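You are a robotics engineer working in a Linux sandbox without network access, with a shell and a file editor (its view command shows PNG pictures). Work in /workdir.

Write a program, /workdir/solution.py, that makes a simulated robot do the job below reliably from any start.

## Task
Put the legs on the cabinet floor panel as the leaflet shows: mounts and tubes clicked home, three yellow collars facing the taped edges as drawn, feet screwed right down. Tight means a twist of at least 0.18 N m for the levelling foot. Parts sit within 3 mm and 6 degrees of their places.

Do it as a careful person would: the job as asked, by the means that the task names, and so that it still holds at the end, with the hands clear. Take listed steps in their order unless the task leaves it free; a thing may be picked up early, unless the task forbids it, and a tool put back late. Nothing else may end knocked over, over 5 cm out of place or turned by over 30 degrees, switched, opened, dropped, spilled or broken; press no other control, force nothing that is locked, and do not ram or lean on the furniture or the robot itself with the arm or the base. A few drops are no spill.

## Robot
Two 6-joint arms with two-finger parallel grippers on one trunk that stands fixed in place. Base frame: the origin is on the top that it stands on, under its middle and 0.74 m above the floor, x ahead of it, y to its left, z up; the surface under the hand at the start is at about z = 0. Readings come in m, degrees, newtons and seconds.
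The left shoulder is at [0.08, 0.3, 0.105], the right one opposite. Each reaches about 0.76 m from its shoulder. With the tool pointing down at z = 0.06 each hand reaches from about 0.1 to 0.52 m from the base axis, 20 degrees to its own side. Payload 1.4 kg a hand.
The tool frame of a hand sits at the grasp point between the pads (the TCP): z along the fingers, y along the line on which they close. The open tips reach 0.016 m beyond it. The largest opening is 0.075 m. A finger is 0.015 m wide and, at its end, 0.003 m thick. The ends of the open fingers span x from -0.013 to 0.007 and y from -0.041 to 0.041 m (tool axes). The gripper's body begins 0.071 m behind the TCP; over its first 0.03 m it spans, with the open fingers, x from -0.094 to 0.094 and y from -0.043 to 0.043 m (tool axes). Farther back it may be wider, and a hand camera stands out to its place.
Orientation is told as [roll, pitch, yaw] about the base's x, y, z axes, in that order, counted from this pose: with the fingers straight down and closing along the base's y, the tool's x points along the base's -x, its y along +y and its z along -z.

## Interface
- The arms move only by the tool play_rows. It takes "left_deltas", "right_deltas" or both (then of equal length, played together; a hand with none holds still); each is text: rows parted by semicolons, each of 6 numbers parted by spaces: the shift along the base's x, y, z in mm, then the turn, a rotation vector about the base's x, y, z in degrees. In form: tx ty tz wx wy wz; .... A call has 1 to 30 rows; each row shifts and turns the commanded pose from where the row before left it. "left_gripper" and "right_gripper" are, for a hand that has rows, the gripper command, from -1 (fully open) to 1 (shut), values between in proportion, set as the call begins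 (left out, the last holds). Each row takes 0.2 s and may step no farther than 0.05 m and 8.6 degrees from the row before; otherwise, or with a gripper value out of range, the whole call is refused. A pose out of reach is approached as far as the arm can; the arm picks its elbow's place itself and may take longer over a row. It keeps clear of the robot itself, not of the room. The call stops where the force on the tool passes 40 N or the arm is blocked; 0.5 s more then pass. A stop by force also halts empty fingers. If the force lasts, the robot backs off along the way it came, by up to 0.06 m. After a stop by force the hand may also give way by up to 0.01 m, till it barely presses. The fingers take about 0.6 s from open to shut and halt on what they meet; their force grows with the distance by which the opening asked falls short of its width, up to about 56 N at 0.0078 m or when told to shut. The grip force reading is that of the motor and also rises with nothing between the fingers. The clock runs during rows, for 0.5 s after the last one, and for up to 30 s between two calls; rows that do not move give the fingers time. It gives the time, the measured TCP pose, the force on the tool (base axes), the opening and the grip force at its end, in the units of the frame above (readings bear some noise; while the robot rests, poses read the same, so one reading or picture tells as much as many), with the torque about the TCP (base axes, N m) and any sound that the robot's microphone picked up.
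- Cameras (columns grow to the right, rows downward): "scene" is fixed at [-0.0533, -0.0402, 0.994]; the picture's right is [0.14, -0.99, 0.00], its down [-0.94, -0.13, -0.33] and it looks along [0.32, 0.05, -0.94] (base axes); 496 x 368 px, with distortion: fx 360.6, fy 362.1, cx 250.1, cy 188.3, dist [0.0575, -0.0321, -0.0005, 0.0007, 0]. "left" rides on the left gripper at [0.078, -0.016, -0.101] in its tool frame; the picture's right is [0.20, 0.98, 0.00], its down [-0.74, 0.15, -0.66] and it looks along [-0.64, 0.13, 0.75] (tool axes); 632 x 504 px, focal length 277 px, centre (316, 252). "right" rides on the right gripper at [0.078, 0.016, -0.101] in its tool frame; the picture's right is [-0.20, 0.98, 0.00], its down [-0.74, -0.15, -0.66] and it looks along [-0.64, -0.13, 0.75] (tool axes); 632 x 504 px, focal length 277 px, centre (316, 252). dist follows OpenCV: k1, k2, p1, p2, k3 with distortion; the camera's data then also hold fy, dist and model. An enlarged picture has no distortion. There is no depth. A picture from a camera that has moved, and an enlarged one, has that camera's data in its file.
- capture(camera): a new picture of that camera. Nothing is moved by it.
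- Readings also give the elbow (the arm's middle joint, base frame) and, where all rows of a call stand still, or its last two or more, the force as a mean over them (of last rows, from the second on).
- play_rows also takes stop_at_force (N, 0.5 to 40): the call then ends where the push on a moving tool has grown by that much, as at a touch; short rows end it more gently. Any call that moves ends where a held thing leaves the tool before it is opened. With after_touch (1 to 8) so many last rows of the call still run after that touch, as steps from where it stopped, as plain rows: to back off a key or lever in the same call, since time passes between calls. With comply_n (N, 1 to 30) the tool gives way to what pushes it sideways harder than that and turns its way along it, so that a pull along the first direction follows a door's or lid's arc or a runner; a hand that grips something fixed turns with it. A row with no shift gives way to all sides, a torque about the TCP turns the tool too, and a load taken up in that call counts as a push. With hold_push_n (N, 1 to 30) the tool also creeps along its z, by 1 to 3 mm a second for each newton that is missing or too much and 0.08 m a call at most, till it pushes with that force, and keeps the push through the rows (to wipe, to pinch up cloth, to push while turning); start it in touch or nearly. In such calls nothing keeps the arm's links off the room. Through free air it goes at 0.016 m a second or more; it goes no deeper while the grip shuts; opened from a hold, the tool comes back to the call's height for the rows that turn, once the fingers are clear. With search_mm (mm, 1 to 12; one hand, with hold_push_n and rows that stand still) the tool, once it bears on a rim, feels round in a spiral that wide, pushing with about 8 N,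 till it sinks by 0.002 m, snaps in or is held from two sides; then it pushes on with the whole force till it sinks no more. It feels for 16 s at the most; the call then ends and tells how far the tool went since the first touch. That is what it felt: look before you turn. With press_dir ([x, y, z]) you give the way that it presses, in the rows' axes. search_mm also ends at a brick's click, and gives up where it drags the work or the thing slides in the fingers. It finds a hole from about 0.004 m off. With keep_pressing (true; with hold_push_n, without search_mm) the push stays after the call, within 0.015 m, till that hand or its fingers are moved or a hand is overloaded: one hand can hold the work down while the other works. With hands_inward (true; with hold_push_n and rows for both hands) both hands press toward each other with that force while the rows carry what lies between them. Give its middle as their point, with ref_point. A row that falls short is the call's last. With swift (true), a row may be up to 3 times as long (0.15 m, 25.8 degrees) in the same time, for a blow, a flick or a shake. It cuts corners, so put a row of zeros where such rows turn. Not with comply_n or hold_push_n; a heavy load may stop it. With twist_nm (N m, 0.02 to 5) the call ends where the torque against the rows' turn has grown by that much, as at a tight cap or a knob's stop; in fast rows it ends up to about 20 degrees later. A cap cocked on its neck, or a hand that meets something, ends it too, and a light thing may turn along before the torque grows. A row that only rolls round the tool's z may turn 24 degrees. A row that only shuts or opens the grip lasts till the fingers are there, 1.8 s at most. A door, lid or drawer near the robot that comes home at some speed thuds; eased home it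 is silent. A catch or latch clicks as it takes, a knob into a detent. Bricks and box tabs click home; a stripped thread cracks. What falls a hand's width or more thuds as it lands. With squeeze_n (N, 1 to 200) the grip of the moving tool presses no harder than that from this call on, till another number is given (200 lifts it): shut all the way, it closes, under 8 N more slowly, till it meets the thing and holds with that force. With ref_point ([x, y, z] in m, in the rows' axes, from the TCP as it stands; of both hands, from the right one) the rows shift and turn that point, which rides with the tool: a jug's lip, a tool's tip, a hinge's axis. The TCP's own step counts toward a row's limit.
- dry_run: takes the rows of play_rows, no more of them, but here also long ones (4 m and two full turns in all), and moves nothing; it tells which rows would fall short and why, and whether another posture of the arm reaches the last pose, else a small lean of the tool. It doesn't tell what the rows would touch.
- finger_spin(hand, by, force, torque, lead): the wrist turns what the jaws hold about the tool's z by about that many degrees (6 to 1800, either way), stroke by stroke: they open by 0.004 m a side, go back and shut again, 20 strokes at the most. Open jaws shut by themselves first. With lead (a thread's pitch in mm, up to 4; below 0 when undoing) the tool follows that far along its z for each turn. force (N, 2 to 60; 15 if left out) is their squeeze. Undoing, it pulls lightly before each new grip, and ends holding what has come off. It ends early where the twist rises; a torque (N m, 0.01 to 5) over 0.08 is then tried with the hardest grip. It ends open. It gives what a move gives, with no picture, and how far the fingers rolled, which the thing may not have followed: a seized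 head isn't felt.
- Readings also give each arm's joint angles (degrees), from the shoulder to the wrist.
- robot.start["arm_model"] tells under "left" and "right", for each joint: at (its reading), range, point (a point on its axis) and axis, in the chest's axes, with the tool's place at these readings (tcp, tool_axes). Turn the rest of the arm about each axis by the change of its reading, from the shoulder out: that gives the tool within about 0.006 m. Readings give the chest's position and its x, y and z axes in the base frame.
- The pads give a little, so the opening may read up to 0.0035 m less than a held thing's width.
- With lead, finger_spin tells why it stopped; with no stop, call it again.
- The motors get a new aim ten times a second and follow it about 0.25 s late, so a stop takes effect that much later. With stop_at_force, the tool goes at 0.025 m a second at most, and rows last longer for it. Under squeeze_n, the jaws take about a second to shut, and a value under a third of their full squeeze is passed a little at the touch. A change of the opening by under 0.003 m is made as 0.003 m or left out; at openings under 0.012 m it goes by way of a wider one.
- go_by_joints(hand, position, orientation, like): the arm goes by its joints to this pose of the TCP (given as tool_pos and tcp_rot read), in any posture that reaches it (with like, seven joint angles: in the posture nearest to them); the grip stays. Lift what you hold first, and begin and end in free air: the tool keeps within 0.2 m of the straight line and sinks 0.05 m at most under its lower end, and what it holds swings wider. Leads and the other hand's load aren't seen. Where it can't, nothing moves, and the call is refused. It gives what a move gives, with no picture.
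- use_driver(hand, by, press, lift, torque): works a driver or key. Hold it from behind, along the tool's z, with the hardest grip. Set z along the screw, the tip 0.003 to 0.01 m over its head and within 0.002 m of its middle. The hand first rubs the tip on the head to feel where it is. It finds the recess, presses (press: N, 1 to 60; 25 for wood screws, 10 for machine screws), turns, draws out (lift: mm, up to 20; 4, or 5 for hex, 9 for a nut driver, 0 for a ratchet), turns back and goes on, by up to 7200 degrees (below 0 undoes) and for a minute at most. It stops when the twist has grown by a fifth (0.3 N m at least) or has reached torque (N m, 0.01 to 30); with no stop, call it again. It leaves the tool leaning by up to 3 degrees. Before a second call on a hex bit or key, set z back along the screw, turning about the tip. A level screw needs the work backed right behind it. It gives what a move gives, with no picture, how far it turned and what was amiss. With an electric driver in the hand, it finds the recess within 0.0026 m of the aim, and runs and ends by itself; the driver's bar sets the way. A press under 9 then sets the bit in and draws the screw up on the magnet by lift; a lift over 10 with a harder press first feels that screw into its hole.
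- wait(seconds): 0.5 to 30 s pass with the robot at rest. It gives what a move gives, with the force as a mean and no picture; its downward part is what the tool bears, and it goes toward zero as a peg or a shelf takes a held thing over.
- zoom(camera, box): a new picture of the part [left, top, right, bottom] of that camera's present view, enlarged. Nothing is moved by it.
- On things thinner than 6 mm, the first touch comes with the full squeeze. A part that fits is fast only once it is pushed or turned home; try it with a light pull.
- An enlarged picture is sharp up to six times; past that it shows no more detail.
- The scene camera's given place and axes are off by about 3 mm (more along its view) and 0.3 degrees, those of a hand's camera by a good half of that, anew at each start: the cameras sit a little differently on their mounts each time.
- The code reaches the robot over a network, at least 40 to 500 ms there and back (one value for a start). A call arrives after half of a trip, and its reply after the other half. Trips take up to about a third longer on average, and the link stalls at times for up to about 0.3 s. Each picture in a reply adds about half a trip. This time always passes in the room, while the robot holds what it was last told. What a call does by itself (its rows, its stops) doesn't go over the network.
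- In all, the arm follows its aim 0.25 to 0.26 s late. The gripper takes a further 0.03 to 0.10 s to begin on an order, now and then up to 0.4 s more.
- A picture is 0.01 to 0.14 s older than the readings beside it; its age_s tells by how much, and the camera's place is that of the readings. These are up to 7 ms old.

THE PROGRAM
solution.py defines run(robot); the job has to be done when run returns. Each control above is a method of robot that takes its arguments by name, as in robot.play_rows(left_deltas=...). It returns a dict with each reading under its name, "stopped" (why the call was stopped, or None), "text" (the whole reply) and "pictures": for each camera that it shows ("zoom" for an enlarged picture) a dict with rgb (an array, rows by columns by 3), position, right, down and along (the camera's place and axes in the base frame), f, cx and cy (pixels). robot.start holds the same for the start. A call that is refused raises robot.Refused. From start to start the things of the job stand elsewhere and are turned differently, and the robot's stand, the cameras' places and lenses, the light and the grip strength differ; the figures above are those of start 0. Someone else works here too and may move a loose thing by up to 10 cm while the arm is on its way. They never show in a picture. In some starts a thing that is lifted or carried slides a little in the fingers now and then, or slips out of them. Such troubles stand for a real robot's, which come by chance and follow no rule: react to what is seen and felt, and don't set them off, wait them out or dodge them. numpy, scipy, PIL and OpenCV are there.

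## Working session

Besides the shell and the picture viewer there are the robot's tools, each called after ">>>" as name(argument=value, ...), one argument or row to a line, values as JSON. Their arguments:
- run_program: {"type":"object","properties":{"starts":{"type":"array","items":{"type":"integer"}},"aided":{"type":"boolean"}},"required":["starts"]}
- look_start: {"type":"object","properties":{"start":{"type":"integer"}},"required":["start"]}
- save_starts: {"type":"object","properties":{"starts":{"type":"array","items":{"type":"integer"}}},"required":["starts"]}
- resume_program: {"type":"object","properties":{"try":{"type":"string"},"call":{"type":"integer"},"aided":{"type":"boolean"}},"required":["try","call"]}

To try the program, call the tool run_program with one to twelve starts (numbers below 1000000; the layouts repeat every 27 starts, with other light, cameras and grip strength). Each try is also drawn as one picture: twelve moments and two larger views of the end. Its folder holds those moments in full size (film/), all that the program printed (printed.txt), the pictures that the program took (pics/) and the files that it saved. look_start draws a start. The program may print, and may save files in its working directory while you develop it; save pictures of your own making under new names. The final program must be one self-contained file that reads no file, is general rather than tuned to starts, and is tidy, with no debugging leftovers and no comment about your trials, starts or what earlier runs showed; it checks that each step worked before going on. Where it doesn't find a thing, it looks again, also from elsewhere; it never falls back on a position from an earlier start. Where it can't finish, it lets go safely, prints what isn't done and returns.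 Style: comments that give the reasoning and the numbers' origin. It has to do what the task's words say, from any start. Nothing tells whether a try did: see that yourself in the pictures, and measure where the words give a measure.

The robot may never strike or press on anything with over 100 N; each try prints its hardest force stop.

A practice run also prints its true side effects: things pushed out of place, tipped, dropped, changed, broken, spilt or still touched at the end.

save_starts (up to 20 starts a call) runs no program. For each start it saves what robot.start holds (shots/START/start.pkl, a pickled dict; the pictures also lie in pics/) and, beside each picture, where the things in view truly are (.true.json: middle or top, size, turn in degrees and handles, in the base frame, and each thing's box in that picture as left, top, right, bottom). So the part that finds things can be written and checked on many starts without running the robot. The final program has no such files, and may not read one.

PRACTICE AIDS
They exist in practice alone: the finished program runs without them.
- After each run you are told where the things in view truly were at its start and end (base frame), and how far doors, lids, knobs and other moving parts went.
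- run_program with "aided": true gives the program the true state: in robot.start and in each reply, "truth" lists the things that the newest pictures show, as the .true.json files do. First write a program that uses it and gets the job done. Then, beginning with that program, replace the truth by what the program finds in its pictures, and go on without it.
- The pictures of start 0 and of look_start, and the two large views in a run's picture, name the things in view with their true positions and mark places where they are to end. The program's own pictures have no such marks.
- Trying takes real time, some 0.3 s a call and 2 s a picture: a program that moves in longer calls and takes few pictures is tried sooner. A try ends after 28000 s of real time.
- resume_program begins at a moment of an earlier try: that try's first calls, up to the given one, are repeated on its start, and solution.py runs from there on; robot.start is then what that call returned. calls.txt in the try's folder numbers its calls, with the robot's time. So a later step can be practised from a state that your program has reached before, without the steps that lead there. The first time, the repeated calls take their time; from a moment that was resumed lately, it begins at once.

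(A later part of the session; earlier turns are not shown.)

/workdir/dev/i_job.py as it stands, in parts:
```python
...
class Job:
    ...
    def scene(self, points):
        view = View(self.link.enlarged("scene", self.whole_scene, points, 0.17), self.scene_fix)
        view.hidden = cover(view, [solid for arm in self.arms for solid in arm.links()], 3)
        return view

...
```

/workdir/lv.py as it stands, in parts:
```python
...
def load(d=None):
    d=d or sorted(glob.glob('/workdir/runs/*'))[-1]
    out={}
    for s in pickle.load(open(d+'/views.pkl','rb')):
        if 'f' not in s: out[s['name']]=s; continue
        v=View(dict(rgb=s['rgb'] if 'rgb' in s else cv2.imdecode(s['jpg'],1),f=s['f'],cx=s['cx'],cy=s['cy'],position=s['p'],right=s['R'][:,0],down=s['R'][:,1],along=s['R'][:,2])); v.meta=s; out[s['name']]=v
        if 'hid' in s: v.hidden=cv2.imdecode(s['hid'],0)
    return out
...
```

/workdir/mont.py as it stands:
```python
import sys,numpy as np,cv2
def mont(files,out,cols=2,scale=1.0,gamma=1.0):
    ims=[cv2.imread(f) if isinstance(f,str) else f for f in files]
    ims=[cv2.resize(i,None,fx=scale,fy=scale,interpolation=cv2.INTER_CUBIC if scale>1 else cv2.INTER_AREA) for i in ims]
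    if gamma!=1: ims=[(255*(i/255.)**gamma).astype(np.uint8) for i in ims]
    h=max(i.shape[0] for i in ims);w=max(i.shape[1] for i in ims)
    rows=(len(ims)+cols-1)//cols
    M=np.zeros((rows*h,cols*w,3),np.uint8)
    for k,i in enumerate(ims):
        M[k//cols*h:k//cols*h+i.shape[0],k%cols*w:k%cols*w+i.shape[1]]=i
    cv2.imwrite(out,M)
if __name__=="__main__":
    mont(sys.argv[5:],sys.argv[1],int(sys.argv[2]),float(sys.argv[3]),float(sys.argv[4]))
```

```bash
cd /workdir; cat dev/g_survey.py dev/c_holes.py dev/d_fit.py
```

```text
# The table is mapped in cells of 4 mm, over all that the hands can reach.
CELL = 0.004
MAP_X, MAP_Y = np.arange(-0.1, 0.8, CELL), np.arange(-0.6, 0.7, CELL)
# Each kind's radius (mm) at these heights (m) when it stands on the table.
LEVELS = (0.008, 0.02, 0.032, 0.05, 0.07, 0.095)
PROFILES = {"mount": (26, 22, 22, 0, 0, 0), "foot": (13, 13, 26, 0, 0, 0), "tube": (18,) * 6,
            "collar": (24, 0, 0, 0, 0, 0)}
# The arms' base plates and the scene camera's pole.
ROBOT_STANDS = [prism(rectangle(24, 96, y - 100, y + 100), 0, 20) for y in (300, -300)] + [prism(circle(45), 0, 20)]


class Part:
    def __init__(self, kind, pose):
        self.kind, self.pose = kind, pose

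    def pieces(self):
        return [(COLOURS[self.kind], SHAPES[self.kind])]

    def solids(self):
        return [self.pose(solid) for solid in SHAPES[self.kind]]

    def middle(self):
        return self.pose([-0.009 * (self.kind == "collar"), 0, HEIGHTS[self.kind] / 2])


def solids_of(parts):
    return [solid for part in parts for solid in part.solids()]


def colour_masks(view):
    """Where a picture shows the green mat, and black and yellow things.

    Ratios of colours hold in sun and shadow: in logarithms the mat's green exceeds its red and
    blue by 0.14 to 0.27 and that of grey things by under 0.08; yellow has 0.8 more red than blue."""
    if not view.masks:
        red, green, blue = np.log(cv2.GaussianBlur(view.rgb.astype(np.float32), (0, 0), 1.2) + 6).transpose(2, 0, 1)
        yellow = red - blue > 0.75
        mat = (green - (red + blue) / 2 > 0.12) & ~yellow & (view.hidden == 0)
        level = np.median(green[mat]) if mat.any() else 4.4
        view.masks = {"mat": mat & (green > level - 1.6), "yellow": yellow,
                      "black": (green < level - 1.6) | (~mat & ~yellow & (green < level - 0.25))}
    return view.masks


def on_level(view, image, z):
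    """A picture laid on the map's cells at a height; 0 where they are out of view."""
    camera = np.array([[view.f, 0, view.centre[0]], [0, view.f, view.centre[1]], [0, 0, 1]]) @ view.pose.R.T
    mapping = camera @ np.c_[[0, CELL, 0], [CELL, 0, 0], [MAP_X[0], MAP_Y[0], z] - view.pose.p]
    laid = cv2.warpPerspective(image.astype(np.float32), mapping, (len(MAP_Y), len(MAP_X)),
                               flags=cv2.INTER_LINEAR | cv2.WARP_INVERSE_MAP)
    depth = mapping[2, 0] * np.arange(len(MAP_Y)) + mapping[2, 1] * np.arange(len(MAP_X))[:, None] + mapping[2, 2]
    return laid * (depth > 0.04)


def footprints(solids, border):
    """The map's cells that lie under the solids or within the border (m) of them."""
    under = np.zeros((len(MAP_X), len(MAP_Y)), np.uint8)
    for solid in solids:
        cells = (solid[:, 1::-1] - [MAP_Y[0], MAP_X[0]]) / CELL
        cv2.fillConvexPoly(under, np.round(cells[hull_of(cells)]).astype(np.int32), 1)
    return cv2.dilate(under, np.ones((2 * round(border / CELL) + 1,) * 2)) > 0


def disc_mean(grid, inner, outer):
    """The mean of a map over a ring (radii in mm) round each cell."""
    radii = 1000 * CELL * np.hypot(*np.mgrid[-12:13, -12:13])
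    ring = ((radii >= inner) & (radii <= outer)).astype(np.float32)
    return cv2.filter2D(grid, -1, ring / ring.sum())


def likely_places(views, others, on_panel):
    """(score, x, y, z, kind), best first: places where all pictures show a kind's colour within
    its shape, and some show another just round it."""
    def laid(view, mask, z):
        return np.where(on_panel, on_level(view, mask, z + PANEL_TOP), on_level(view, mask, z))

    votes = {colour: np.zeros((len(LEVELS), len(MAP_X), len(MAP_Y)), np.float32) for colour in ("black", "yellow")}
    seen = np.zeros_like(votes["black"])
    for view in views:
        masks, clear = colour_masks(view), (view.hidden | cover(view, others, 1)) == 0
        for level, z in enumerate(LEVELS):
            seen[level] += laid(view, clear, z)
            for colour in votes:
                votes[colour][level] += laid(view, masks[colour] & clear, z)
    places, robot = [], footprints(ROBOT_STANDS, 0.015) | (MAP_X[:, None] < 0.03)
    for kind in PROFILES:
        full = (votes[COLOURS[kind]] / (seen + 0.1)) ** 2
        if kind == "collar":    # its ring is filled in
            full[0] = cv2.morphologyEx(full[0], cv2.MORPH_CLOSE, cv2.getStructuringElement(cv2.MORPH_ELLIPSE, (13, 13)))
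        within = np.mean([disc_mean(grid, 0, r - 3) for grid, r in zip(full, PROFILES[kind]) if r], axis=0)
        around = np.mean([disc_mean(grid, r + 4 if r else 0, max(r + 14, 30)) for grid, r in zip(full, PROFILES[kind])], axis=0)
        score = within - around
        peaks = (score == cv2.dilate(score, np.ones((7, 7)))) & (score > 0.15) & ~robot
        places += [(score[i, j], MAP_X[i], MAP_Y[j], PANEL_TOP * on_panel[i, j], kind) for i, j in zip(*np.nonzero(peaks))]
    return sorted(places, reverse=True)


def clearest(views, part, others, count):
    """The views that show most pixels of a part."""
    def pixels(view):
        if not view.inside(view.project(part.middle())) or view.depth(part.middle()) < 0.06:
            return 0.0
        shown = cover(view, part.solids())
        clear = shown & ~(view.hidden | cover(view, others))
        return clear.sum() * (clear.sum() / (shown.sum() + 1)) ** 3

    worth = np.array([pixels(view) for view in views])
    return [views[i] for i in np.argsort(-worth)[:count] if worth[i] > 60]


def fit_standing(views, part, others, spread, turns=(0,), slack=0.0005):
    """Fit a part that stands within 3 spreads (mm) of its pose; returns the share and length seen."""
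    fits = []
    for turn in turns:
        pose = part.pose.turned_about(part.middle(), about_z(turn))
        freedom = freedom_about(pose, pose, (spread, spread, 0.5), (0.1, 0.1, 8))
        sweep = (0, 1, 5) if part.kind in ("mount", "collar") else (0, 1)
        fits.append(fit_outline(views, part.pieces(), pose, freedom, others, sweep, slack))
    part.pose, share, length = max(fits, key=lambda fit: fit[1])
    return share, length


def find_parts(views, wanted, panel, others):
    """Parts that stand on the table or the panel, of the kinds in the list, apart from the known solids."""
    found, tried = [], []
    places = likely_places(views, others, footprints([panel(PANEL_SHAPE)], 0))
    for _, x, y, z, kind in places[:80]:
        spot, missing = np.array([x, y, z]), list(wanted)
        for part in found:
            missing.remove(part.kind)
        if kind not in missing or any(norm(spot - other) < 0.02 for other in tried) \
                or any(norm(spot - part.pose.p) < 0.038 for part in found):
            continue
        tried.append(spot)
        # Every kind that is likely about here is tried; its outline and its fill decide.
        known, rivals = others + solids_of(found), []
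        for score, x, y, z, rival in places:
            if np.hypot(x - spot[0], y - spot[1]) < 0.015:
                part = Part(rival, flat_pose(x, y, z))
                part.pose = part.pose.shifted((part.pose.p - part.middle()) * [1, 1, 0])
                turns = {"mount": (0, 45), "collar": range(0, 360, 45)}.get(rival, (0,))
                share, length = fit_standing(clearest(views, part, known, 3), part, known, 3, turns)
                if share > 0.5 and share + score > 1.22 and length > 0.1:
                    rivals.append((share + score, part))
        best = max(rivals, key=lambda rival: rival[0], default=(0, None))[1]
        if best and best.kind in missing:
            found.append(best)
    for part in found:
        known = others + solids_of(other for other in found if other is not part)
        fit_standing(clearest(views, part, known, 4), part, known, 1)
    return found


def is_gone(view, part, others):
    """Whether a picture shows bare mat in a part's place. Glare, or an arm in the way, proves nothing."""
    if view.depth(part.middle()) < 0.06 or not view.inside(view.project(part.middle())):
        return False
    place = cover(view, part.solids())
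    shown = (place & ~(view.hidden | cover(view, others, 2))) > 0
    if shown.sum() < max(150, 0.4 * place.sum()):
        return False
    slack = 2 * int(0.003 * view.scale(part.middle())) + 1
    bare = cv2.erode(colour_masks(view)["mat"].astype(np.uint8), np.ones((slack, slack)))
    return bare[shown].mean() > 0.35


def clutter_heights(views, known):
    """How high (m) things that aren't among the known solids may stand on each cell.

    A spot is empty if some picture shows the mat through it."""
    heights = np.full((len(MAP_X), len(MAP_Y)), np.inf, np.float32)
    for view in views:
        mat = cv2.erode(colour_masks(view)["mat"].astype(np.uint8), np.ones((5, 5)))
        for z in np.arange(0.0, 0.091, 0.015):
            heights[(on_level(view, mat, z) > 0.9) & (heights > z)] = z
    heights[footprints(known, 0.012)] = 0
    plates = footprints(ROBOT_STANDS, 0.03)
    heights[plates] = np.minimum(heights[plates], 0.02)
    # What was never seen through (leaflets, the room beyond the mat) is taken to be the taller
    # the wider it is: it rises about as steeply as the leaflet leans.
    inside = CELL * cv2.distanceTransform(np.isinf(heights).astype(np.uint8), cv2.DIST_L2, 5)
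    heights = np.where(inside > 0, 0.09 + 2.0 * np.maximum(inside - 0.03, 0), heights).astype(np.float32)
    return cv2.dilate(cv2.morphologyEx(heights, cv2.MORPH_OPEN, np.ones((3, 3))), np.ones((5, 5)))


# The panel's frame lies in the middle of its top face; -x points to the FRONT tape and -y to
# the END tape. Sizes are measured in hand-camera pictures.
PANEL_TOP = 0.018
LEG_PLACES = np.array([[0.088, -0.092, 0], [0.088, 0.092, 0], [-0.088, -0.092, 0], [-0.088, 0.092, 0]])
PEG_PLACES = 0.016 * np.array([[1, 1, 0], [-1, 1, 0], [-1, -1, 0], [1, -1, 0]])
HOLES = (LEG_PLACES[:, None] + PEG_PLACES).reshape(-1, 3)
HOLE_RADIUS = 0.004
TAPES = np.array([point for along in np.linspace(-0.04, 0.04, 17) for point in ([-0.115, along, 0], [along, -0.115, 0])])


def dark_spots(view):
    """Middles (pixels) of the dark spots that have a hole's size if they lie on the panel."""
    grey = cv2.cvtColor(view.rgb, cv2.COLOR_RGB2GRAY).astype(np.float32)
    widest = int(2.6 * HOLE_RADIUS * view.f / (view.pose.p[2] - PANEL_TOP)) + 5
    paper = cv2.morphologyEx(cv2.GaussianBlur(grey, (0, 0), 1.0), cv2.MORPH_CLOSE, np.ones((widest | 1,) * 2))
    dark = (grey < 0.72 * paper) & (paper > 60)
    _, _, stats, middles = cv2.connectedComponentsWithStats(dark.astype(np.uint8))
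    stats, middles = stats[1:], middles[1:]
    rays = view.rays(middles)
    depth = (view.pose.p[2] - PANEL_TOP) / np.maximum(-rays[:, 2], 1e-3)
    area = np.pi * (HOLE_RADIUS * view.f / depth) ** 2 * np.maximum(-rays[:, 2], 1e-3)
    good = (stats[:, 4] > 0.5 * area) & (stats[:, 4] < 1.7 * area + 8) & (stats[:, 4] > 6)
    good &= (stats[:, 4] > 0.5 * stats[:, 2] * stats[:, 3]) & view.inside(middles, stats[:, 2:4].max(1)[:, None] / 2 + 1)
    return middles[good]


def vote_for_panel(view, panel, reach, turns):
    """The panel's pose that puts most holes on dark spots, up to reach (m) from the given one."""
    ground, best = view.on_plane(dark_spots(view), PANEL_TOP), (4.0, None)
    # Each pairing of a spot with a hole proposes a shift; the right one suits many other pairs.
    for turn in turns:
        turned = panel.turned_about(panel.p, about_z(turn))
        shifts = (ground[:, None] - turned(HOLES)).reshape(-1, 3)
        shifts = shifts[np.linalg.norm(shifts, axis=1) < reach]
        if len(shifts):
            votes = np.exp(-((shifts[:, None] - shifts) ** 2).sum(2) / 0.007 ** 2).sum(1)
            if votes.max() > best[0]:
                best = (votes.max(), turned.shifted(shifts[votes.argmax()]))
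    return best[1]


def match_holes(view, panel, reach):
    """The camera's pose from the panel's holes, which lie up to reach (m) from where expected.

    Returns the pose and the matrix that weighs a twist from it, or None."""
    spots, holes = dark_spots(view), panel(HOLES)
    seen = vote_for_panel(view, panel, reach, range(-12, 13, 2))
    if seen is None:
        return None
    pose, loose = panel * seen.inv() * view.pose, np.r_[[1 / 0.02] * 3, [1 / 0.06] * 3]
    for tolerance in (0.014, 0.012, 0.008, 0.004, 0.002, 0.001):
        gaps = np.linalg.norm(view.project(holes, pose)[:, None] - spots, axis=2)
        hit = gaps.min(1) < tolerance * view.f / np.linalg.norm(holes - pose.p, axis=1)
        if hit.sum() < 7:
            return None
        targets, start = spots[gaps.argmin(1)[hit]], pose
        fit = least_squares(lambda x: np.r_[(view.project(holes[hit], start.nudged(x)) - targets).ravel(), 0.1 * loose * x],
                            np.zeros(6), loss="soft_l1")
        pose = start.nudged(fit.x)
    if np.sqrt(np.mean(fit.fun[:-6] ** 2)) > 0.4 or hit.reshape(4, 4).any(1).sum() < 3:
        return None
    # Spots are found to 0.15 px; what the arm's model can't explain is 0.35 mm and 0.08 degrees.
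    covariance = np.linalg.inv(fit.jac.T @ fit.jac) * 0.15 ** 2 + np.diag([0.00035] * 3 + [0.0014] * 3) ** 2
    return pose, np.linalg.cholesky(np.linalg.inv(covariance)).T


def panel_in(view, guess):
    """The panel's pose anywhere within 0.25 m of the guess; the yellow tapes tell its sides."""
    panel = vote_for_panel(view, guess, 0.25, range(-90, 90, 2))
    if panel is None:
        return None
    # The holes look the same after half a turn, and nearly so after a quarter.
    turned = [panel.turned_about(panel.p, about_z(turn)) for turn in (0, 90, 180, 270)]
    yellow = [sample(shade(view, "yellow"), view.project(pose(TAPES))[None]).mean() for pose in turned]
    return turned[int(np.argmax(yellow))]


OUTLINE_STEP = 0.002


def prism(outline, z0, z1):
    """Corners (m) of an upright convex solid; the arguments are in mm."""
    outline = np.asarray(outline, float)
    return np.vstack([np.c_[outline, np.full(len(outline), z)] for z in (z0, z1)]) / 1000


def circle(radius, x=0.0, y=0.0, start=0.0, end=360.0, count=36):
    angles = np.radians(np.linspace(start, end, count, endpoint=end - start < 360))
    return np.c_[x + radius * np.cos(angles), y + radius * np.sin(angles)]


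def rectangle(x0, x1, y0, y1):
    return np.array([[x0, y0], [x1, y0], [x1, y1], [x0, y1]], float)


def lathe(*profile, x=0.0, y=0.0):
    """A convex turned solid from (radius, z) pairs in mm."""
    return np.vstack([np.c_[circle(radius, x, y), np.full(36, z)] for radius, z in profile]) / 1000


def hull_of(pixels):
    """Indices of a point set's outline, clockwise in the picture."""
    return cv2.convexHull(pixels.astype(np.float32), returnPoints=False)[:, 0]


def cover(view, solids, grow=0):
    """Mask of the pixels that convex solids (corners in the base frame) cover."""
    mask = np.zeros(view.rgb.shape[:2], np.uint8)
    for solid in solids:
        depth = view.depth(solid)
        if depth.max() > 0.02:
            pixels = np.clip(view.project(solid[depth > 0.01]), -20000, 20000)
            cv2.fillConvexPoly(mask, np.round(pixels[hull_of(pixels)] * 8).astype(np.int32), 1, shift=3)
    return cv2.dilate(mask, np.ones((2 * grow + 1,) * 2)) if grow else mask


def outline(view, solids, pose):
    """Points (in the part's frame) along its silhouette, with their outward normals in the picture."""
    points, normals, hulls = [], [], []
    for solid in solids:
        solid = solid[view.depth(pose(solid)) > 0.03]
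        if len(solid) < 3:
            continue
        pixels = view.project(pose(solid))
        order = hull_of(pixels)
        corners, pixels = solid[order], pixels[order]
        hulls.append(pixels)
        steps, sides = np.roll(corners, -1, 0) - corners, np.roll(pixels, -1, 0) - pixels
        run = np.r_[0, np.cumsum(np.linalg.norm(sides, axis=1))]
        stride = OUTLINE_STEP * view.scale(pose(corners.mean(0)))
        at = np.arange(stride / 2, run[-1], stride)
        k = np.searchsorted(run, at, side="right") - 1
        length = (run[k + 1] - run[k])[:, None]
        points.append(corners[k] + steps[k] * (at - run[k])[:, None] / length)
        normals.append(sides[k][:, ::-1] * [1, -1] / length)
    points, normals = np.vstack([np.empty((0, 3))] + points), np.vstack([np.empty((0, 2))] + normals)
    shown = view.inside(view.project(pose(points)), 4)
    points, normals = points[shown], normals[shown]
    # A point is on the silhouette if the spot just outside it belongs to none of the solids.
    beyond, free = view.project(pose(points)) + 1.5 * normals, np.ones(len(points), bool)
    for pixels in hulls:
        outward = (np.roll(pixels, -1, 0) - pixels)[:, ::-1] * [1, -1]
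        free &= (beyond @ outward.T > (pixels * outward).sum(1)).any(1)
    return points[free], normals[free]


def sample(image, pixels):
    grid = pixels.astype(np.float32).reshape(-1, pixels.shape[-2], 2)
    return cv2.remap(image, grid, None, cv2.INTER_LINEAR, borderMode=cv2.BORDER_REPLICATE).reshape(pixels.shape[:-1])


def shade(view, colour):
    """A picture in which a thing of this colour is higher than what surrounds it.

    Logarithms make the edges equally strong in light and in shadow."""
    if colour not in view.shades:
        red, green, blue = np.log(cv2.GaussianBlur(view.rgb.astype(np.float32), (0, 0), 0.7) + 8).transpose(2, 0, 1)
        view.shades[colour] = {"black": -green, "white": (red + blue) / 2, "yellow": red - blue}[colour]
    return view.shades[colour]


def find_edges(view, colour, pixels, normals, reach):
    """Along each normal, the offset (pixels) of the best fall in shade, and the fall's height."""
    offsets = np.arange(-reach - 1.0, reach + 1.5, 0.5)
    line = np.mean([sample(shade(view, colour), (pixels + side * normals[:, ::-1] * [1, -1])[:, None]
                           + offsets[:, None] * normals[:, None]) for side in (-1.5, 0, 1.5)], axis=0)
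    # The place is taken from plain brightness: in logarithms it would lean to the dark side.
    fall = line[:, :-4] - line[:, 4:]
    k = (fall * np.exp(-(offsets[2:-2] / (1.5 * reach)) ** 2)).argmax(1)
    rows = np.arange(len(k))[:, None]
    near = np.clip(k[:, None] + np.arange(-2, 7), 0, len(offsets) - 1)
    plain = line[rows, near] if colour == "yellow" else np.exp(line[rows, near] * (-1 if colour == "black" else 1))
    slope = np.abs(np.diff(plain, axis=1)) ** 2 + 1e-9
    middles = (offsets[near[:, 1:]] + offsets[near[:, :-1]]) / 2
    return (slope * middles).sum(1) / slope.sum(1), fall[rows[:, 0], k]


def edge_support(view, colour, pixels, normals, width):
    """0 to 1 at each pixel: how clearly the shade falls across it along the normal."""
    image = shade(view, colour)
    fall = sample(image, pixels - width * normals) - sample(image, pixels + width * normals)
    return np.clip(fall / 0.35, -0.3, 1.0)


def visible_outlines(view, pieces, pose, hidden):
    """For each (colour, solids) of a thing, the outline that neither the mask nor a later piece hides."""
    found = []
    for colour, solids in pieces[::-1]:
        points, normals = outline(view, solids, pose)
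        columns, rows = np.round(view.project(pose(points))).astype(int).T
        good = hidden[rows, columns] == 0
        if good.any():
            found.append((view, colour, points[good], normals[good]))
        if len(pieces) > 1:
            hidden = hidden | cover(view, [pose(solid) for solid in solids], 2)
    return found


def sweep_outline(outlines, pose, twists, width):
    """For each twist of the thing, the number of outline points within width (m) of an edge."""
    turns = Rotation.from_rotvec(twists[:, 3:]).as_matrix() @ pose.R
    score = np.zeros(len(twists))
    for view, colour, points, normals in outlines:
        every = len(points) // 60 + 1
        moved = points[::every] @ turns.transpose(0, 2, 1) + (pose.p + twists[:, :3])[:, None]
        score += every * edge_support(view, colour, view.project(moved), normals[::every],
                                      max(1.2, width * view.scale(pose.p))).sum(1)
    return score


def fit_outline(views, pieces, pose, freedom, others=(), sweep=(), slack=0.00012):
    """Refine a thing's pose so that its silhouette lies on the pictures' edges.

    freedom: rows of twists (about the thing's origin), each one standard deviation long.
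    others: solids that hide the thing or merge with it.
    sweep: rows of freedom to be searched first, over three deviations either way.
    slack: how well (m) the model and the cameras' poses can be expected to agree.
    Returns the pose, the share of the visible silhouette that lies on an edge, and its length (m)."""
    start, x = pose, np.zeros(len(freedom))
    masks = [view.hidden | cover(view, others, int(0.001 * view.scale(pose.p)) + 1) for view in views]

    def outlines_at(where):
        return [found for view, mask in zip(views, masks) for found in visible_outlines(view, pieces, where, mask)]

    if sweep:
        outlines, span, width = outlines_at(pose), 3.0, 0.0025
        for _ in range(3):
            trials = np.tile(x, (9 ** len(sweep), 1))
            trials[:, list(sweep)] += list(itertools.product(np.linspace(-span, span, 9), repeat=len(sweep)))
            score = sweep_outline(outlines, start, trials @ freedom, width) - 0.1 * (trials ** 2).sum(1)
            x, span, width = trials[score.argmax()], span / 3, width / 2
    for reach in (0.003, 0.0015, 0.001, 0.001):
        pose, rows, misses, strong = start.nudged(x @ freedom), [], [], []
        for view, colour, points, normals in outlines_at(pose):
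            pixels, scale = view.project(pose(points)), view.scale(pose.p)
            offsets, heights = find_edges(view, colour, pixels, normals, max(2, round((reach + slack) * scale)))
            noise = 0.2 + slack * scale    # pixels
            moves = [view.project(pose.nudged(0.01 * twist)(points)) - pixels for twist in freedom]
            rows.append((np.array(moves) * normals).sum(2).T / 0.01 / noise)
            misses.append(offsets / noise)
            strong.append(np.clip(heights / 0.3, 0, 1) * (heights > 0.08))
        if sum(map(len, rows)) < 12:
            return start, 0.0, 0.0
        rows, misses, strong = np.vstack(rows), np.concatenate(misses), np.concatenate(strong)
        step = np.zeros(len(x))
        for tolerance in (6.0, 4.0, 2.5, 2.0, 2.0):
            weights = 0.3 * strong / (1 + ((misses - rows @ step) / tolerance) ** 2) ** 2
            step = np.linalg.solve(rows.T * weights @ rows + np.eye(len(x)), rows.T * weights @ misses - x)
        x = x + step
    share = float(np.mean(strong * (np.abs(misses - rows @ step) < 2.5)))
    return start.nudged(x @ freedom), share, len(rows) * OUTLINE_STEP


def freedom_about(pose, frame, shifts, turns):
    """Twists of a thing that may shift (mm) along and turn (degrees) about a frame's axes."""
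    rows = [np.r_[axis * size / 1000, 0, 0, 0] for axis, size in zip(frame.R.T, shifts)]
    for axis, size in zip(frame.R.T, turns):
        turn = axis * np.radians(size)
        rows.append(np.r_[np.cross(turn, pose.p - frame.p), turn])
    return np.array(rows)
```

```bash
cd /workdir; for s in 4 9; do echo == $s; grep "MOVE\|TROUBLE\|pop\|stopped\|^end\|collar\b.*[0-9]$" runs/034_start$s/log.txt | cut -c1-170 | head -70; done
```

```text
== 4
MOVE mount 2 left 0.2 [287.55 252.41  -0.36] lean 0 t 99.3 plans 0
MOVE mount 1 left 0.4 [144.38 173.17  -0.71] lean 8 t 195.0 plans 0
MOVE mount 0 left 1.6 [247.9  352.29  -0.46] lean 20 t 246.2 plans 0
MOVE mount 3 left 2.0 [178.49 262.58  -0.63] lean 20 t 300.8 plans 0
MOVE tube 2 right 0.1 [ 381.15 -244.57    0.24] lean 8 t 131.5 plans 0
MOVE tube 0 right 0.7 [ 465.81 -139.83   -0.91] lean 20 t 408.5 plans 0
MOVE tube 3 right 1.0 [ 513.86 -221.46   -1.36] lean 25 t 458.5 plans 0
MOVE tube 1 left 2.2 [ 370.08 -158.08   -1.37] lean 35 t 364.4 plans 0
MOVE collar 3 left 0.7 [372.76 327.57  -0.68] lean 8 t 574.8 plans 0
MOVE collar 2 left 1.5 [466.85 327.21  -0.13] lean 25 t 629.6 plans 0
MOVE collar None left 4.6 [401.65 235.99   1.32] lean 0 t 688.0 plans 0
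MOVE collar 0 right 2.4 [315.44  56.7   18.  ] lean 25 t 519.1 plans 0
   fitted collar 0 0.73 0.22 [ 0.73 -0.62 -1.79] 91.4
   collar 0 1.4 -1.8
   fitted collar 2 0.85 0.17 [ 0.36  0.08 -0.24] -1.5
   collar 2 -1.5 -0.2
   fitted collar 3 0.71 0.18 [ 0.66 -0.08 -0.86] 0.9
   collar 3 0.9 -0.9
MOVE foot 2 right 0.4 [ 244.76 -244.38    0.11] lean 15 t 808.8 plans 0
   fitted collar 2 0.82 0.14 [ 0.59  0.25 -0.6 ] -2.8
   fitted collar 2 0.61 0.18 [ 0.99  0.51 -1.32] -0.7
   fitted collar 2 0.64 0.18 [ 1.19 -0.18 -3.15] -3.3
   collar 2 -2.8 -3.1
MOVE foot 3 left 0.4 [ 203.93 -154.78   -1.68] lean 15 t 825.4 plans 0
   fitted collar 3 0.7 0.18 [ 0.85 -0.23 -1.07] -0.9
   collar 3 -0.9 -1.1
MOVE foot 1 left 0.8 [ 108.74 -162.26    1.76] lean 20 t 1376.8 plans 0
MOVE foot 0 right 1.1 [ 289.62 -134.72   -0.32] lean 25 t 1104.9 plans 0
   ! 931 heard : pop
   fitted collar 0 0.69 0.16 [ 0.79 -0.94  2.36] 85.7
   fitted collar 0 0.76 0.2 [ 0.64 -0.39 -2.25] 87.0
   fitted collar 0 0.67 0.16 [ 0.62 -0.5  -2.8 ] 94.1
   collar 0 -3.0 -2.8
end 1033 cpu 101 real 2122
== 9
MOVE mount 2 left 0.2 [329.77 245.2   -0.33] lean 8 t 125.8 plans 0
MOVE mount 3 left 0.3 [127.32 145.51  -0.26] lean 0 t 208.6 plans 0
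MOVE mount 1 left 0.4 [207.97 308.12   0.13] lean 8 t 251.8 plans 0
MOVE mount 0 left 2.2 [306.19 351.77   0.36] lean 25 t 292.7 plans 0
MOVE tube 2 right 0.2 [ 397.52 -245.17   -1.41] lean 8 t 175.9 plans 0
MOVE tube 3 right 1.0 [ 490.78 -217.36   -2.47] lean 25 t 380.1 plans 0
MOVE tube 0 right 1.0 [ 468.81 -141.66   -0.78] lean 25 t 421.1 plans 0
MOVE tube 1 left 3.4 [ 386.99 -157.14    0.08] lean 42 t 346.6 plans 0
MOVE collar 2 left 1.2 [433.47 240.05   0.24] lean 20 t 517.7 plans 0
MOVE collar 3 left 1.4 [475.61 324.96   0.29] lean 15 t 564.6 plans 0
MOVE collar None left 5.6 [491.74 263.24   0.06] lean 30 t 605.5 plans 0
MOVE collar 0 right 1.6 [179.73  22.68   0.  ] lean 30 t 472.1 plans 0
   fitted collar 0 0.72 0.2 [ 0.48 -0.31 -1.64] 88.2
   collar 0 -1.8 -1.6
   fitted collar 2 0.65 0.17 [ 0.2   0.28 -0.63] -0.8
   collar 2 -0.8 -0.6
   fitted collar 3 0.45 0.2 [-0.42 -0.06 -2.1 ] -0.8
   fitted collar 3 0.56 0.21 [ 0.66  0.06 -3.71] 2.4
   fitted collar 3 0.78 0.21 [ 1.18  0.51 -4.79] -0.7
   collar 3 0.9 -4.8
MOVE foot 3 left 0.3 [ 128.39 -140.79   -0.45] lean 8 t 718.4 plans 0
   fitted collar 3 0.55 0.14 [ 0.86  0.41 -0.83] 24.8
   fitted collar 3 0.58 0.2 [ 0.9  -0.06 -2.52] -0.2
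   collar 3 -0.2 -2.5
MOVE foot 2 right 0.6 [ 173.4  -234.03   -1.01] lean 15 t 707.2 plans 0
   fitted collar 2 0.71 0.16 [ 0.33  0.46 -0.8 ] -1.7
   collar 2 -1.7 -0.8
MOVE foot 0 right 1.5 [ 287.36 -230.16   -0.21] lean 30 t 1172.9 plans 0
TROUBLE the right hand is held up 5 mm short
   fitted collar 0 0.81 0.2 [ 0.29 -0.16 -1.98] 87.1
   fitted collar 0 0.73 0.2 [ 0.51 -0.19 -2.93] 82.9
   fitted collar 0 0.75 0.15 [ 0.22 -0.39 -1.83] 87.1
   collar 0 -2.9 -1.8
MOVE foot 1 left 4.0 [ 304.69 -145.58   -1.05] lean 20 t 1243.1 plans 0
end 1166 cpu 116 real 1889
```

View /workdir/runs/034_start3/film.png

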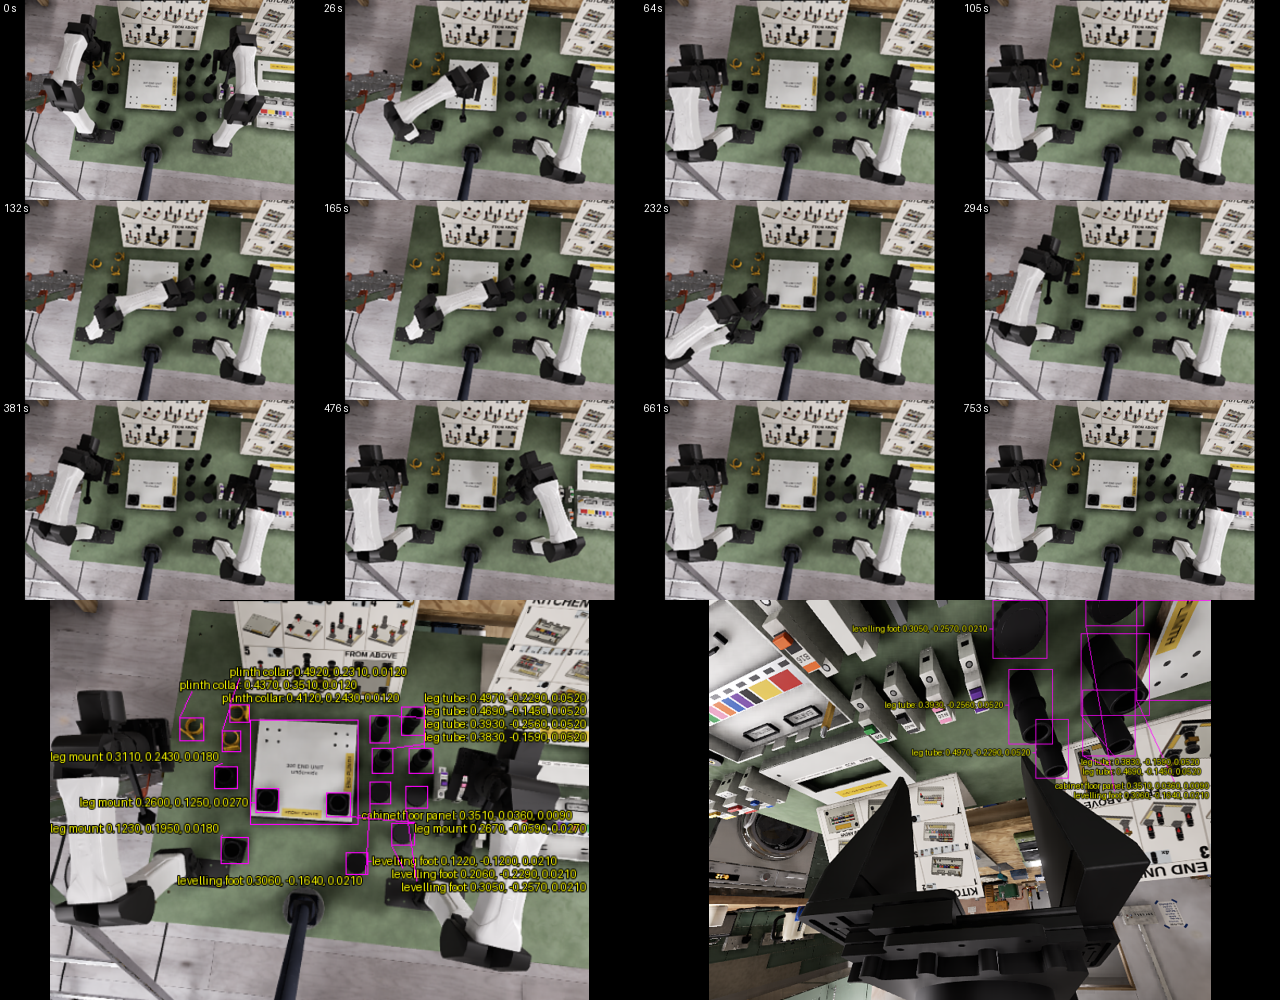

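```bash
cd /workdir; grep -n "TROUBLE\|stopped\|MOVE\|leant" runs/034_start3/log.txt | cut -c1-260 | head -20; echo; grep -n "TROUBLE\|stopped\|MOVE\|leant" runs/034_start6/log.txt | cut -c1-260 | head; ls runs/034_start3; ls shots/0 shots/0/pics; cat lv.py; cat t2.py
```

```text
6:MOVE mount 2 left 0.2 [318.88 324.92  -0.12] lean 8 t 76.8 plans 0
29:MOVE mount 3 left 0.4 [209.96 279.16  -0.01] lean 10 t 173.6 plans 0
44:MOVE mount 1 left 0.4 [123.21 194.47  -1.14] lean 8 t 224.4 plans 0
45:   ! 166 stopped : stopped in row 10 (left hand): the arm was blocked (forearm on something outside); the commanded pose is now the measured one
46:   ! 166 the left forearm leant on something, up to 12 N : 
47:TROUBLE stopped in row 10 (left hand): the arm was blocked (forearm on something outside); the commanded pose is now the measured one
51:MOVE mount 1 left 0.4 [123.17 194.44  -0.55] lean 8 t 252.2 plans 0
52:   ! 193 stopped : stopped in row 11 (left hand): the arm was blocked (forearm on something outside); the commanded pose is now the measured one
53:   ! 193 the left forearm leant on something, up to 17 N : 
54:TROUBLE stopped in row 11 (left hand): the arm was blocked (forearm on something outside); the commanded pose is now the measured one
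58:MOVE mount 1 left 0.4 [123.1  194.35  -0.19] lean 8 t 295.9 plans 0
59:   ! 220 stopped : stopped in row 11 (left hand): the arm was blocked (forearm on something outside); the commanded pose is now the measured one
60:   ! 220 the left forearm leant on something, up to 55 N : 
62:TROUBLE stopped in row 11 (left hand): the arm was blocked (forearm on something outside); the commanded pose is now the measured one
79:MOVE mount 1 left 0.4 [123.34 194.6   -1.73] lean 8 t 338.9 plans 0
80:   ! 247 stopped : stopped in row 11 (left hand): the arm was blocked (forearm on something outside); the commanded pose is now the measured one
81:   ! 247 the left forearm leant on something, up to 17 N : 
83:TROUBLE stopped in row 11 (left hand): the arm was blocked (forearm on something outside); the commanded pose is now the measured one
100:MOVE mount 1 left 0.4 [123.17 194.48  -0.66] lean 8 t 382.6 plans 0
101:   ! 274 stopped : stopped in row 10 (left hand): the arm was blocked (forearm on something outside); the commanded pose is now the measured one

6:MOVE mount 2 left 0.0 [280.78 242.02   0.79] lean 0 t 80.3 plans 0
19:MOVE mount 1 left 0.2 [155.16 234.97   0.91] lean 0 t 147.8 plans 0
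34:MOVE mount 0 left 0.6 [245.87 326.8    1.07] lean 15 t 199.1 plans 0
49:MOVE mount 3 left 9.7 [161.76 329.16   0.34] lean 20 t 242.4 plans 2
50:   ! 167 stopped : stopped in row 21 (left hand): the force on the tool passed its limit at 40 N (the readings are from after the stop); the commanded pose is now the measured one
51:   ! 167 the left forearm leant on something, up to 5 N : 
52:TROUBLE stopped in row 21 (left hand): the force on the tool passed its limit at 40 N (the readings are from after the stop); the commanded pose is now the measured one
calls.txt
film
film.png
log.txt
pics
points.pkl
printed.txt
solution.py
views.pkl
shots/0:
pics
start.pkl

shots/0/pics:
000_left.json
000_left.png
000_left.true.json
000_right.json
000_right.png
000_right.true.json
000_scene.json
000_scene.png
000_scene.true.json
import pickle,glob,sys
for f in sorted(glob.glob('/workdir/dev/[a-j]_*.py')): exec(open(f).read())
from mont import mont
np.set_printoptions(precision=2,suppress=True,linewidth=170)
def load(d=None):
    d=d or sorted(glob.glob('/workdir/runs/*'))[-1]
    out={}
    for s in pickle.load(open(d+'/views.pkl','rb')):
        if 'f' not in s: out[s['name']]=s; continue
        v=View(dict(rgb=s['rgb'] if 'rgb' in s else cv2.imdecode(s['jpg'],1),f=s['f'],cx=s['cx'],cy=s['cy'],position=s['p'],right=s['R'][:,0],down=s['R'][:,1],along=s['R'][:,2])); v.meta=s; out[s['name']]=v
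        if 'hid' in s: v.hidden=cv2.imdecode(s['hid'],0)
    return out
def bgr(v,gamma=0.55,flip=False,name=True):
    im=(255*(v.rgb[:,:,::-1]/255.)**gamma).astype(np.uint8).copy()
    for solids,p,R in v.meta.get('fits',()):
        P=Pose(p,R)
        for u in v.project(P(outline(v,solids,P)[0])): cv2.circle(im,(int(u[0]*8),int(u[1]*8)),5,(0,0,255) if v.hidden[int(u[1]),int(u[0])]==0 else (255,120,0),-1,cv2.LINE_AA,3)
    if flip: im=im[::-1,::-1].copy()
    if name: cv2.putText(im,v.meta['name'],(5,22),0,.7,(0,0,255),2)
    return im
KINDS={'leg mount':'mount','leg tube':'tube','plinth collar':'collar','levelling foot':'foot'}
def truth_parts(truth,panel=None):
    T=[t for t in truth if 'panel' in t['name']][0]; tp=flat_pose(*T['centre'][:2],.018,T['yaw']+90)
    M=panel*tp.inv() if panel is not None else Pose(); out=[]
    for t in truth:
        if t['name'] in KINDS:
            k=KINDS[t['name']]; P=flat_pose(*t['centre'][:2],t['foot_top_z'][0],t['yaw']+90)
            if k=='collar': P=P.shifted(P.R[:,0]*.0067)
            out.append((k,M*P))
    return M*tp,out
def survey_data(d):
    V=load(d); S=pickle.load(open(d+'/state.pkl','rb')); panel=Pose(*S['panel'])
    c=V['scene_close']; fix=match_holes(c,panel,.02)[0]*c.pose.inv()
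    for n,v in V.items():
        if n.startswith('scene'): v.pose=fix*v.pose
        v.hidden=cover(v,v.meta['block'],3)
    return V,S,panel
def log(*a): pass
def save(*a,**k): pass
if __name__=="__main__":
    V=load(sorted(glob.glob('/workdir/runs/'+sys.argv[1]+'*'))[-1]); pat=sys.argv[4] if len(sys.argv)>4 else ''
    mont([bgr(v,flip=v.rgb.shape[0]>400) for n,v in V.items() if isinstance(v,View) and re.search(pat,n)],'v/a.png',int(sys.argv[2]),float(sys.argv[3]))
from lv import *
import lv,time,json
lv.log=lambda *a:None
class Fake: pass
def setup(n):
    r=Fake(); r.start=pickle.load(open(f'shots/{n}/start.pkl','rb'))
    arms=[Arm(None,s,r.start) for s in('left','right')]
    T={}
    for f in glob.glob(f'shots/{n}/**/*.true.json',recursive=True):
        J=json.load(open(f)); J=J if isinstance(J,list) else J.get('things',J)
        for t in J: T[(t['name'],tuple(t['centre']))]=t
    panel,parts=truth_parts(list(T.values())); b=Bench(panel); b.loose=[Part(k,P) for k,P in parts]
    for d in glob.glob(f'runs/017_start{n}/map.pkl')[:n!=7]:
        M=pickle.load(open(d,'rb')); b.clutter=M['H']; b.clutter[footprints(ROBOT_STANDS,.03)]=.02
    return arms,b
def put(a,q):
    a.q=q; a.read=a.kin.forward(q)[0]; a.pose=a.kin.true_pose(q)
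if __name__=='__main__':
  for n in map(int,sys.argv[1:]):
    arms,b=setup(n); t=time.time(); out=[]
    for kind in list(HANDLING):
        for it in range(10):
            if not b.open_legs(kind): break
            m=b.next_move(arms,kind)
            if m is None: out.append(kind+' NONE%d'%len([p for p in b.loose if p.kind==kind])); break
            a=m.arm; lean=round(np.degrees(np.arcsin(m.grasp.R[2,0]*-1))*-1)
            put(a,a.kin.solve((m.part.pose*m.grasp).raised(.0)))
            pts=np.vstack([hand_points(a,HANDLING[kind].width),m.grasp.inv()(np.vstack(SHAPES[kind])[::3])])
            goal=(m.goal*m.grasp).raised(HANDLING[kind].entry+.012 if m.leg is not None else .015)
            r=b.route(a,goal,pts,b.posts(m.part),.03)
            cl=min(b.clearance(a.kin.true_pose(q)(pts),b.posts(m.part))[0] for q in r[1]) if r else -1
            out.append(f"{kind[0]}{'~' if m.leg is None else m.leg}{a.side[0].upper()}{-lean}:{m.cost:.1f}[{1000*a.own_clearance(a.q):.0f}]"+(f"({cl*1000:.0f})" if cl<.02 else ''))
            if m.leg is None: m.part.pose=m.goal
            else: b.loose.remove(m.part); b.fitted[m.leg][kind]=b.panel.inv()*m.goal
    print(n,round(time.time()-t),' '.join(out),flush=True)
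```

```bash
cd /workdir; cat > /tmp/m.py <<'E'
import cv2,numpy as np,glob
ims=[]
for s in range(20):
    f=glob.glob(f'shots/{s}/pics/*scene.png')[0]
    im=cv2.imread(f); im=cv2.resize(im,None,fx=.75,fy=.75,interpolation=cv2.INTER_AREA)
    cv2.putText(im,str(s),(5,20),0,.7,(0,255,255),2); ims.append(im)
cv2.imwrite('v/a.png',np.vstack([np.hstack(ims[i:i+5]) for i in range(0,20,5)]))
E
python3 /tmp/m.py
```

```text
(no output)
```

View /workdir/v/a.png

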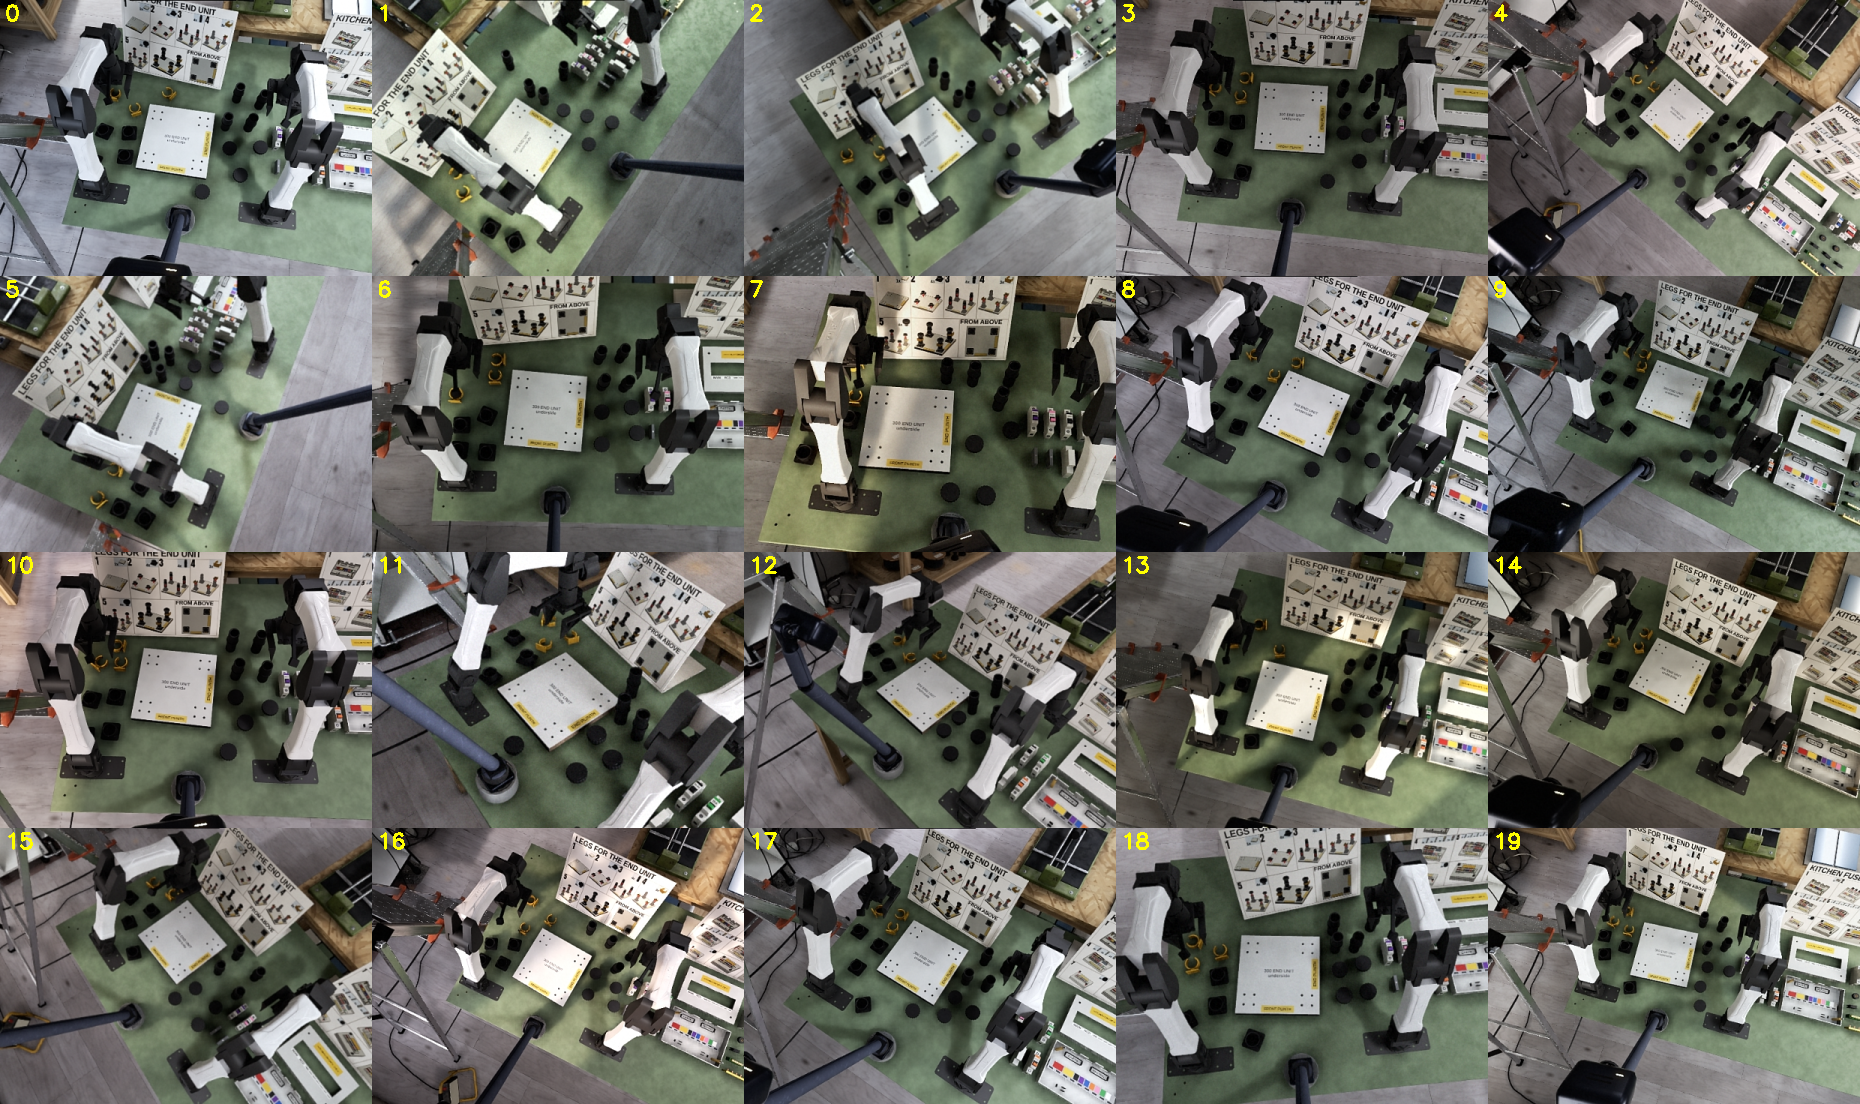

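```bash
cd /workdir; sed -n 160,168p runs/034_start3/calls.txt | cut -c1-400; sed -n 160,168p runs/034_start6/calls.txt | cut -c1-400; ls runs/034_start3/film; cat runs/034_start3/printed.txt | tail -5; python3 - <<'E'
import pickle,numpy as np
s=pickle.load(open('shots/3/start.pkl','rb'))
print(s['arm_model']['left'])
E
```

```text
160 221.0 s play_rows
161 222.6 s play_rows
162 224.4 s play_rows
163 227.8 s dry_run
164 227.9 s dry_run
165 229.9 s play_rows
166 232.5 s play_rows
167 233.6 s play_rows
168 234.4 s play_rows
160 239.5 s play_rows
161 241.4 s play_rows
162 242.4 s play_rows
163 244.5 s dry_run
164 274.6 s dry_run
165 274.8 s dry_run
166 277.0 s play_rows
167 281.8 s play_rows
00_0s.png
01_26s.png
02_64s.png
03_105s.png
04_132s.png
05_165s.png
06_232s.png
07_294s.png
08_381s.png
09_476s.png
10_661s.png
11_753s.png
Looking again: stopped in row 11 (left hand): the arm was blocked (forearm on something outside); the commanded pose is now the measured one.
Looking again: stopped in row 11 (left hand): the arm was blocked (forearm on something outside); the commanded pose is now the measured one.
Looking again: stopped in row 11 (left hand): the arm was blocked (forearm on something outside); the commanded pose is now the measured one.
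Looking again: stopped in row 11 (left hand): the arm was blocked (forearm on something outside); the commanded pose is now the measured one.
Not done: a collar isn't fitted; a foot isn't fitted; a mount isn't fitted; a tube isn't fitted.
{'at': [0.4, 25.68, 0.0, 74.54, 81.88, 89.59, 0.41], 'range': [[-148.0, 173.0], [-88.0, 118.0], [0.0, 0.0], [2.0, 175.0], [-88.0, 88.0], [2.0, 178.0], [-118.0, 118.0]], 'point': [[0.06, 0.3, -0.0409], [0.08, 0.2998, 0.0], [0.08, 0.2998, 0.0], [0.1944, 0.299, 0.238], [0.4461, 0.2973, 0.2535], [0.4829, 0.297, 0.1781], [0.4421, 0.2971, 0.1443]], 'axis': [[0.0, 0.0, -1.0], [0.007, 1.0, 0.0], [0.0, 0.0, 0.0], [0.007, 1.0, 0.0], [0.007, 1.0, 0.0], [0.9993, -0.007, -0.0366], [0.0366, 0.0069, 0.9993]], 'slides': [False, False, False, False, False, False, False], 'tcp': [0.3934, 0.2962, 0.015], 'tool_axes': [[-0.9993, -0.0002, 0.0366], [-0.0005, 1.0, -0.0069], [-0.0366, -0.0069, -0.9993]]}
```

```bash
cd /workdir; cat > /tmp/m.py <<'E'
import cv2,numpy as np,glob
a=cv2.imread('runs/034_start3/film/06_232s.png'); print(a.shape)
fs=sorted(glob.glob('runs/034_start6/film/*')); print(fs)
ims=[a]+[cv2.imread(f) for f in fs[-3:]]
ims=[cv2.resize(i,(744,552)) for i in ims]
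cv2.imwrite('v/a.png',np.vstack([np.hstack(ims[:2]),np.hstack(ims[2:])]))
E
python3 /tmp/m.py; ls runs/034_start3/pics | head -5; ls runs/034_start3/pics | wc -l
```

```text
(400, 640, 3)
['runs/034_start6/film/00_0s.png', 'runs/034_start6/film/01_17s.png', 'runs/034_start6/film/02_30s.png', 'runs/034_start6/film/03_50s.png', 'runs/034_start6/film/04_66s.png', 'runs/034_start6/film/05_91s.png', 'runs/034_start6/film/06_119s.png', 'runs/034_start6/film/07_141s.png', 'runs/034_start6/film/08_173s.png', 'runs/034_start6/film/09_205s.png', 'runs/034_start6/film/10_228s.png', 'runs/034_start6/film/11_282s.png']
000_left.json
000_left.png
000_right.json
000_right.png
000_scene.json
348
```

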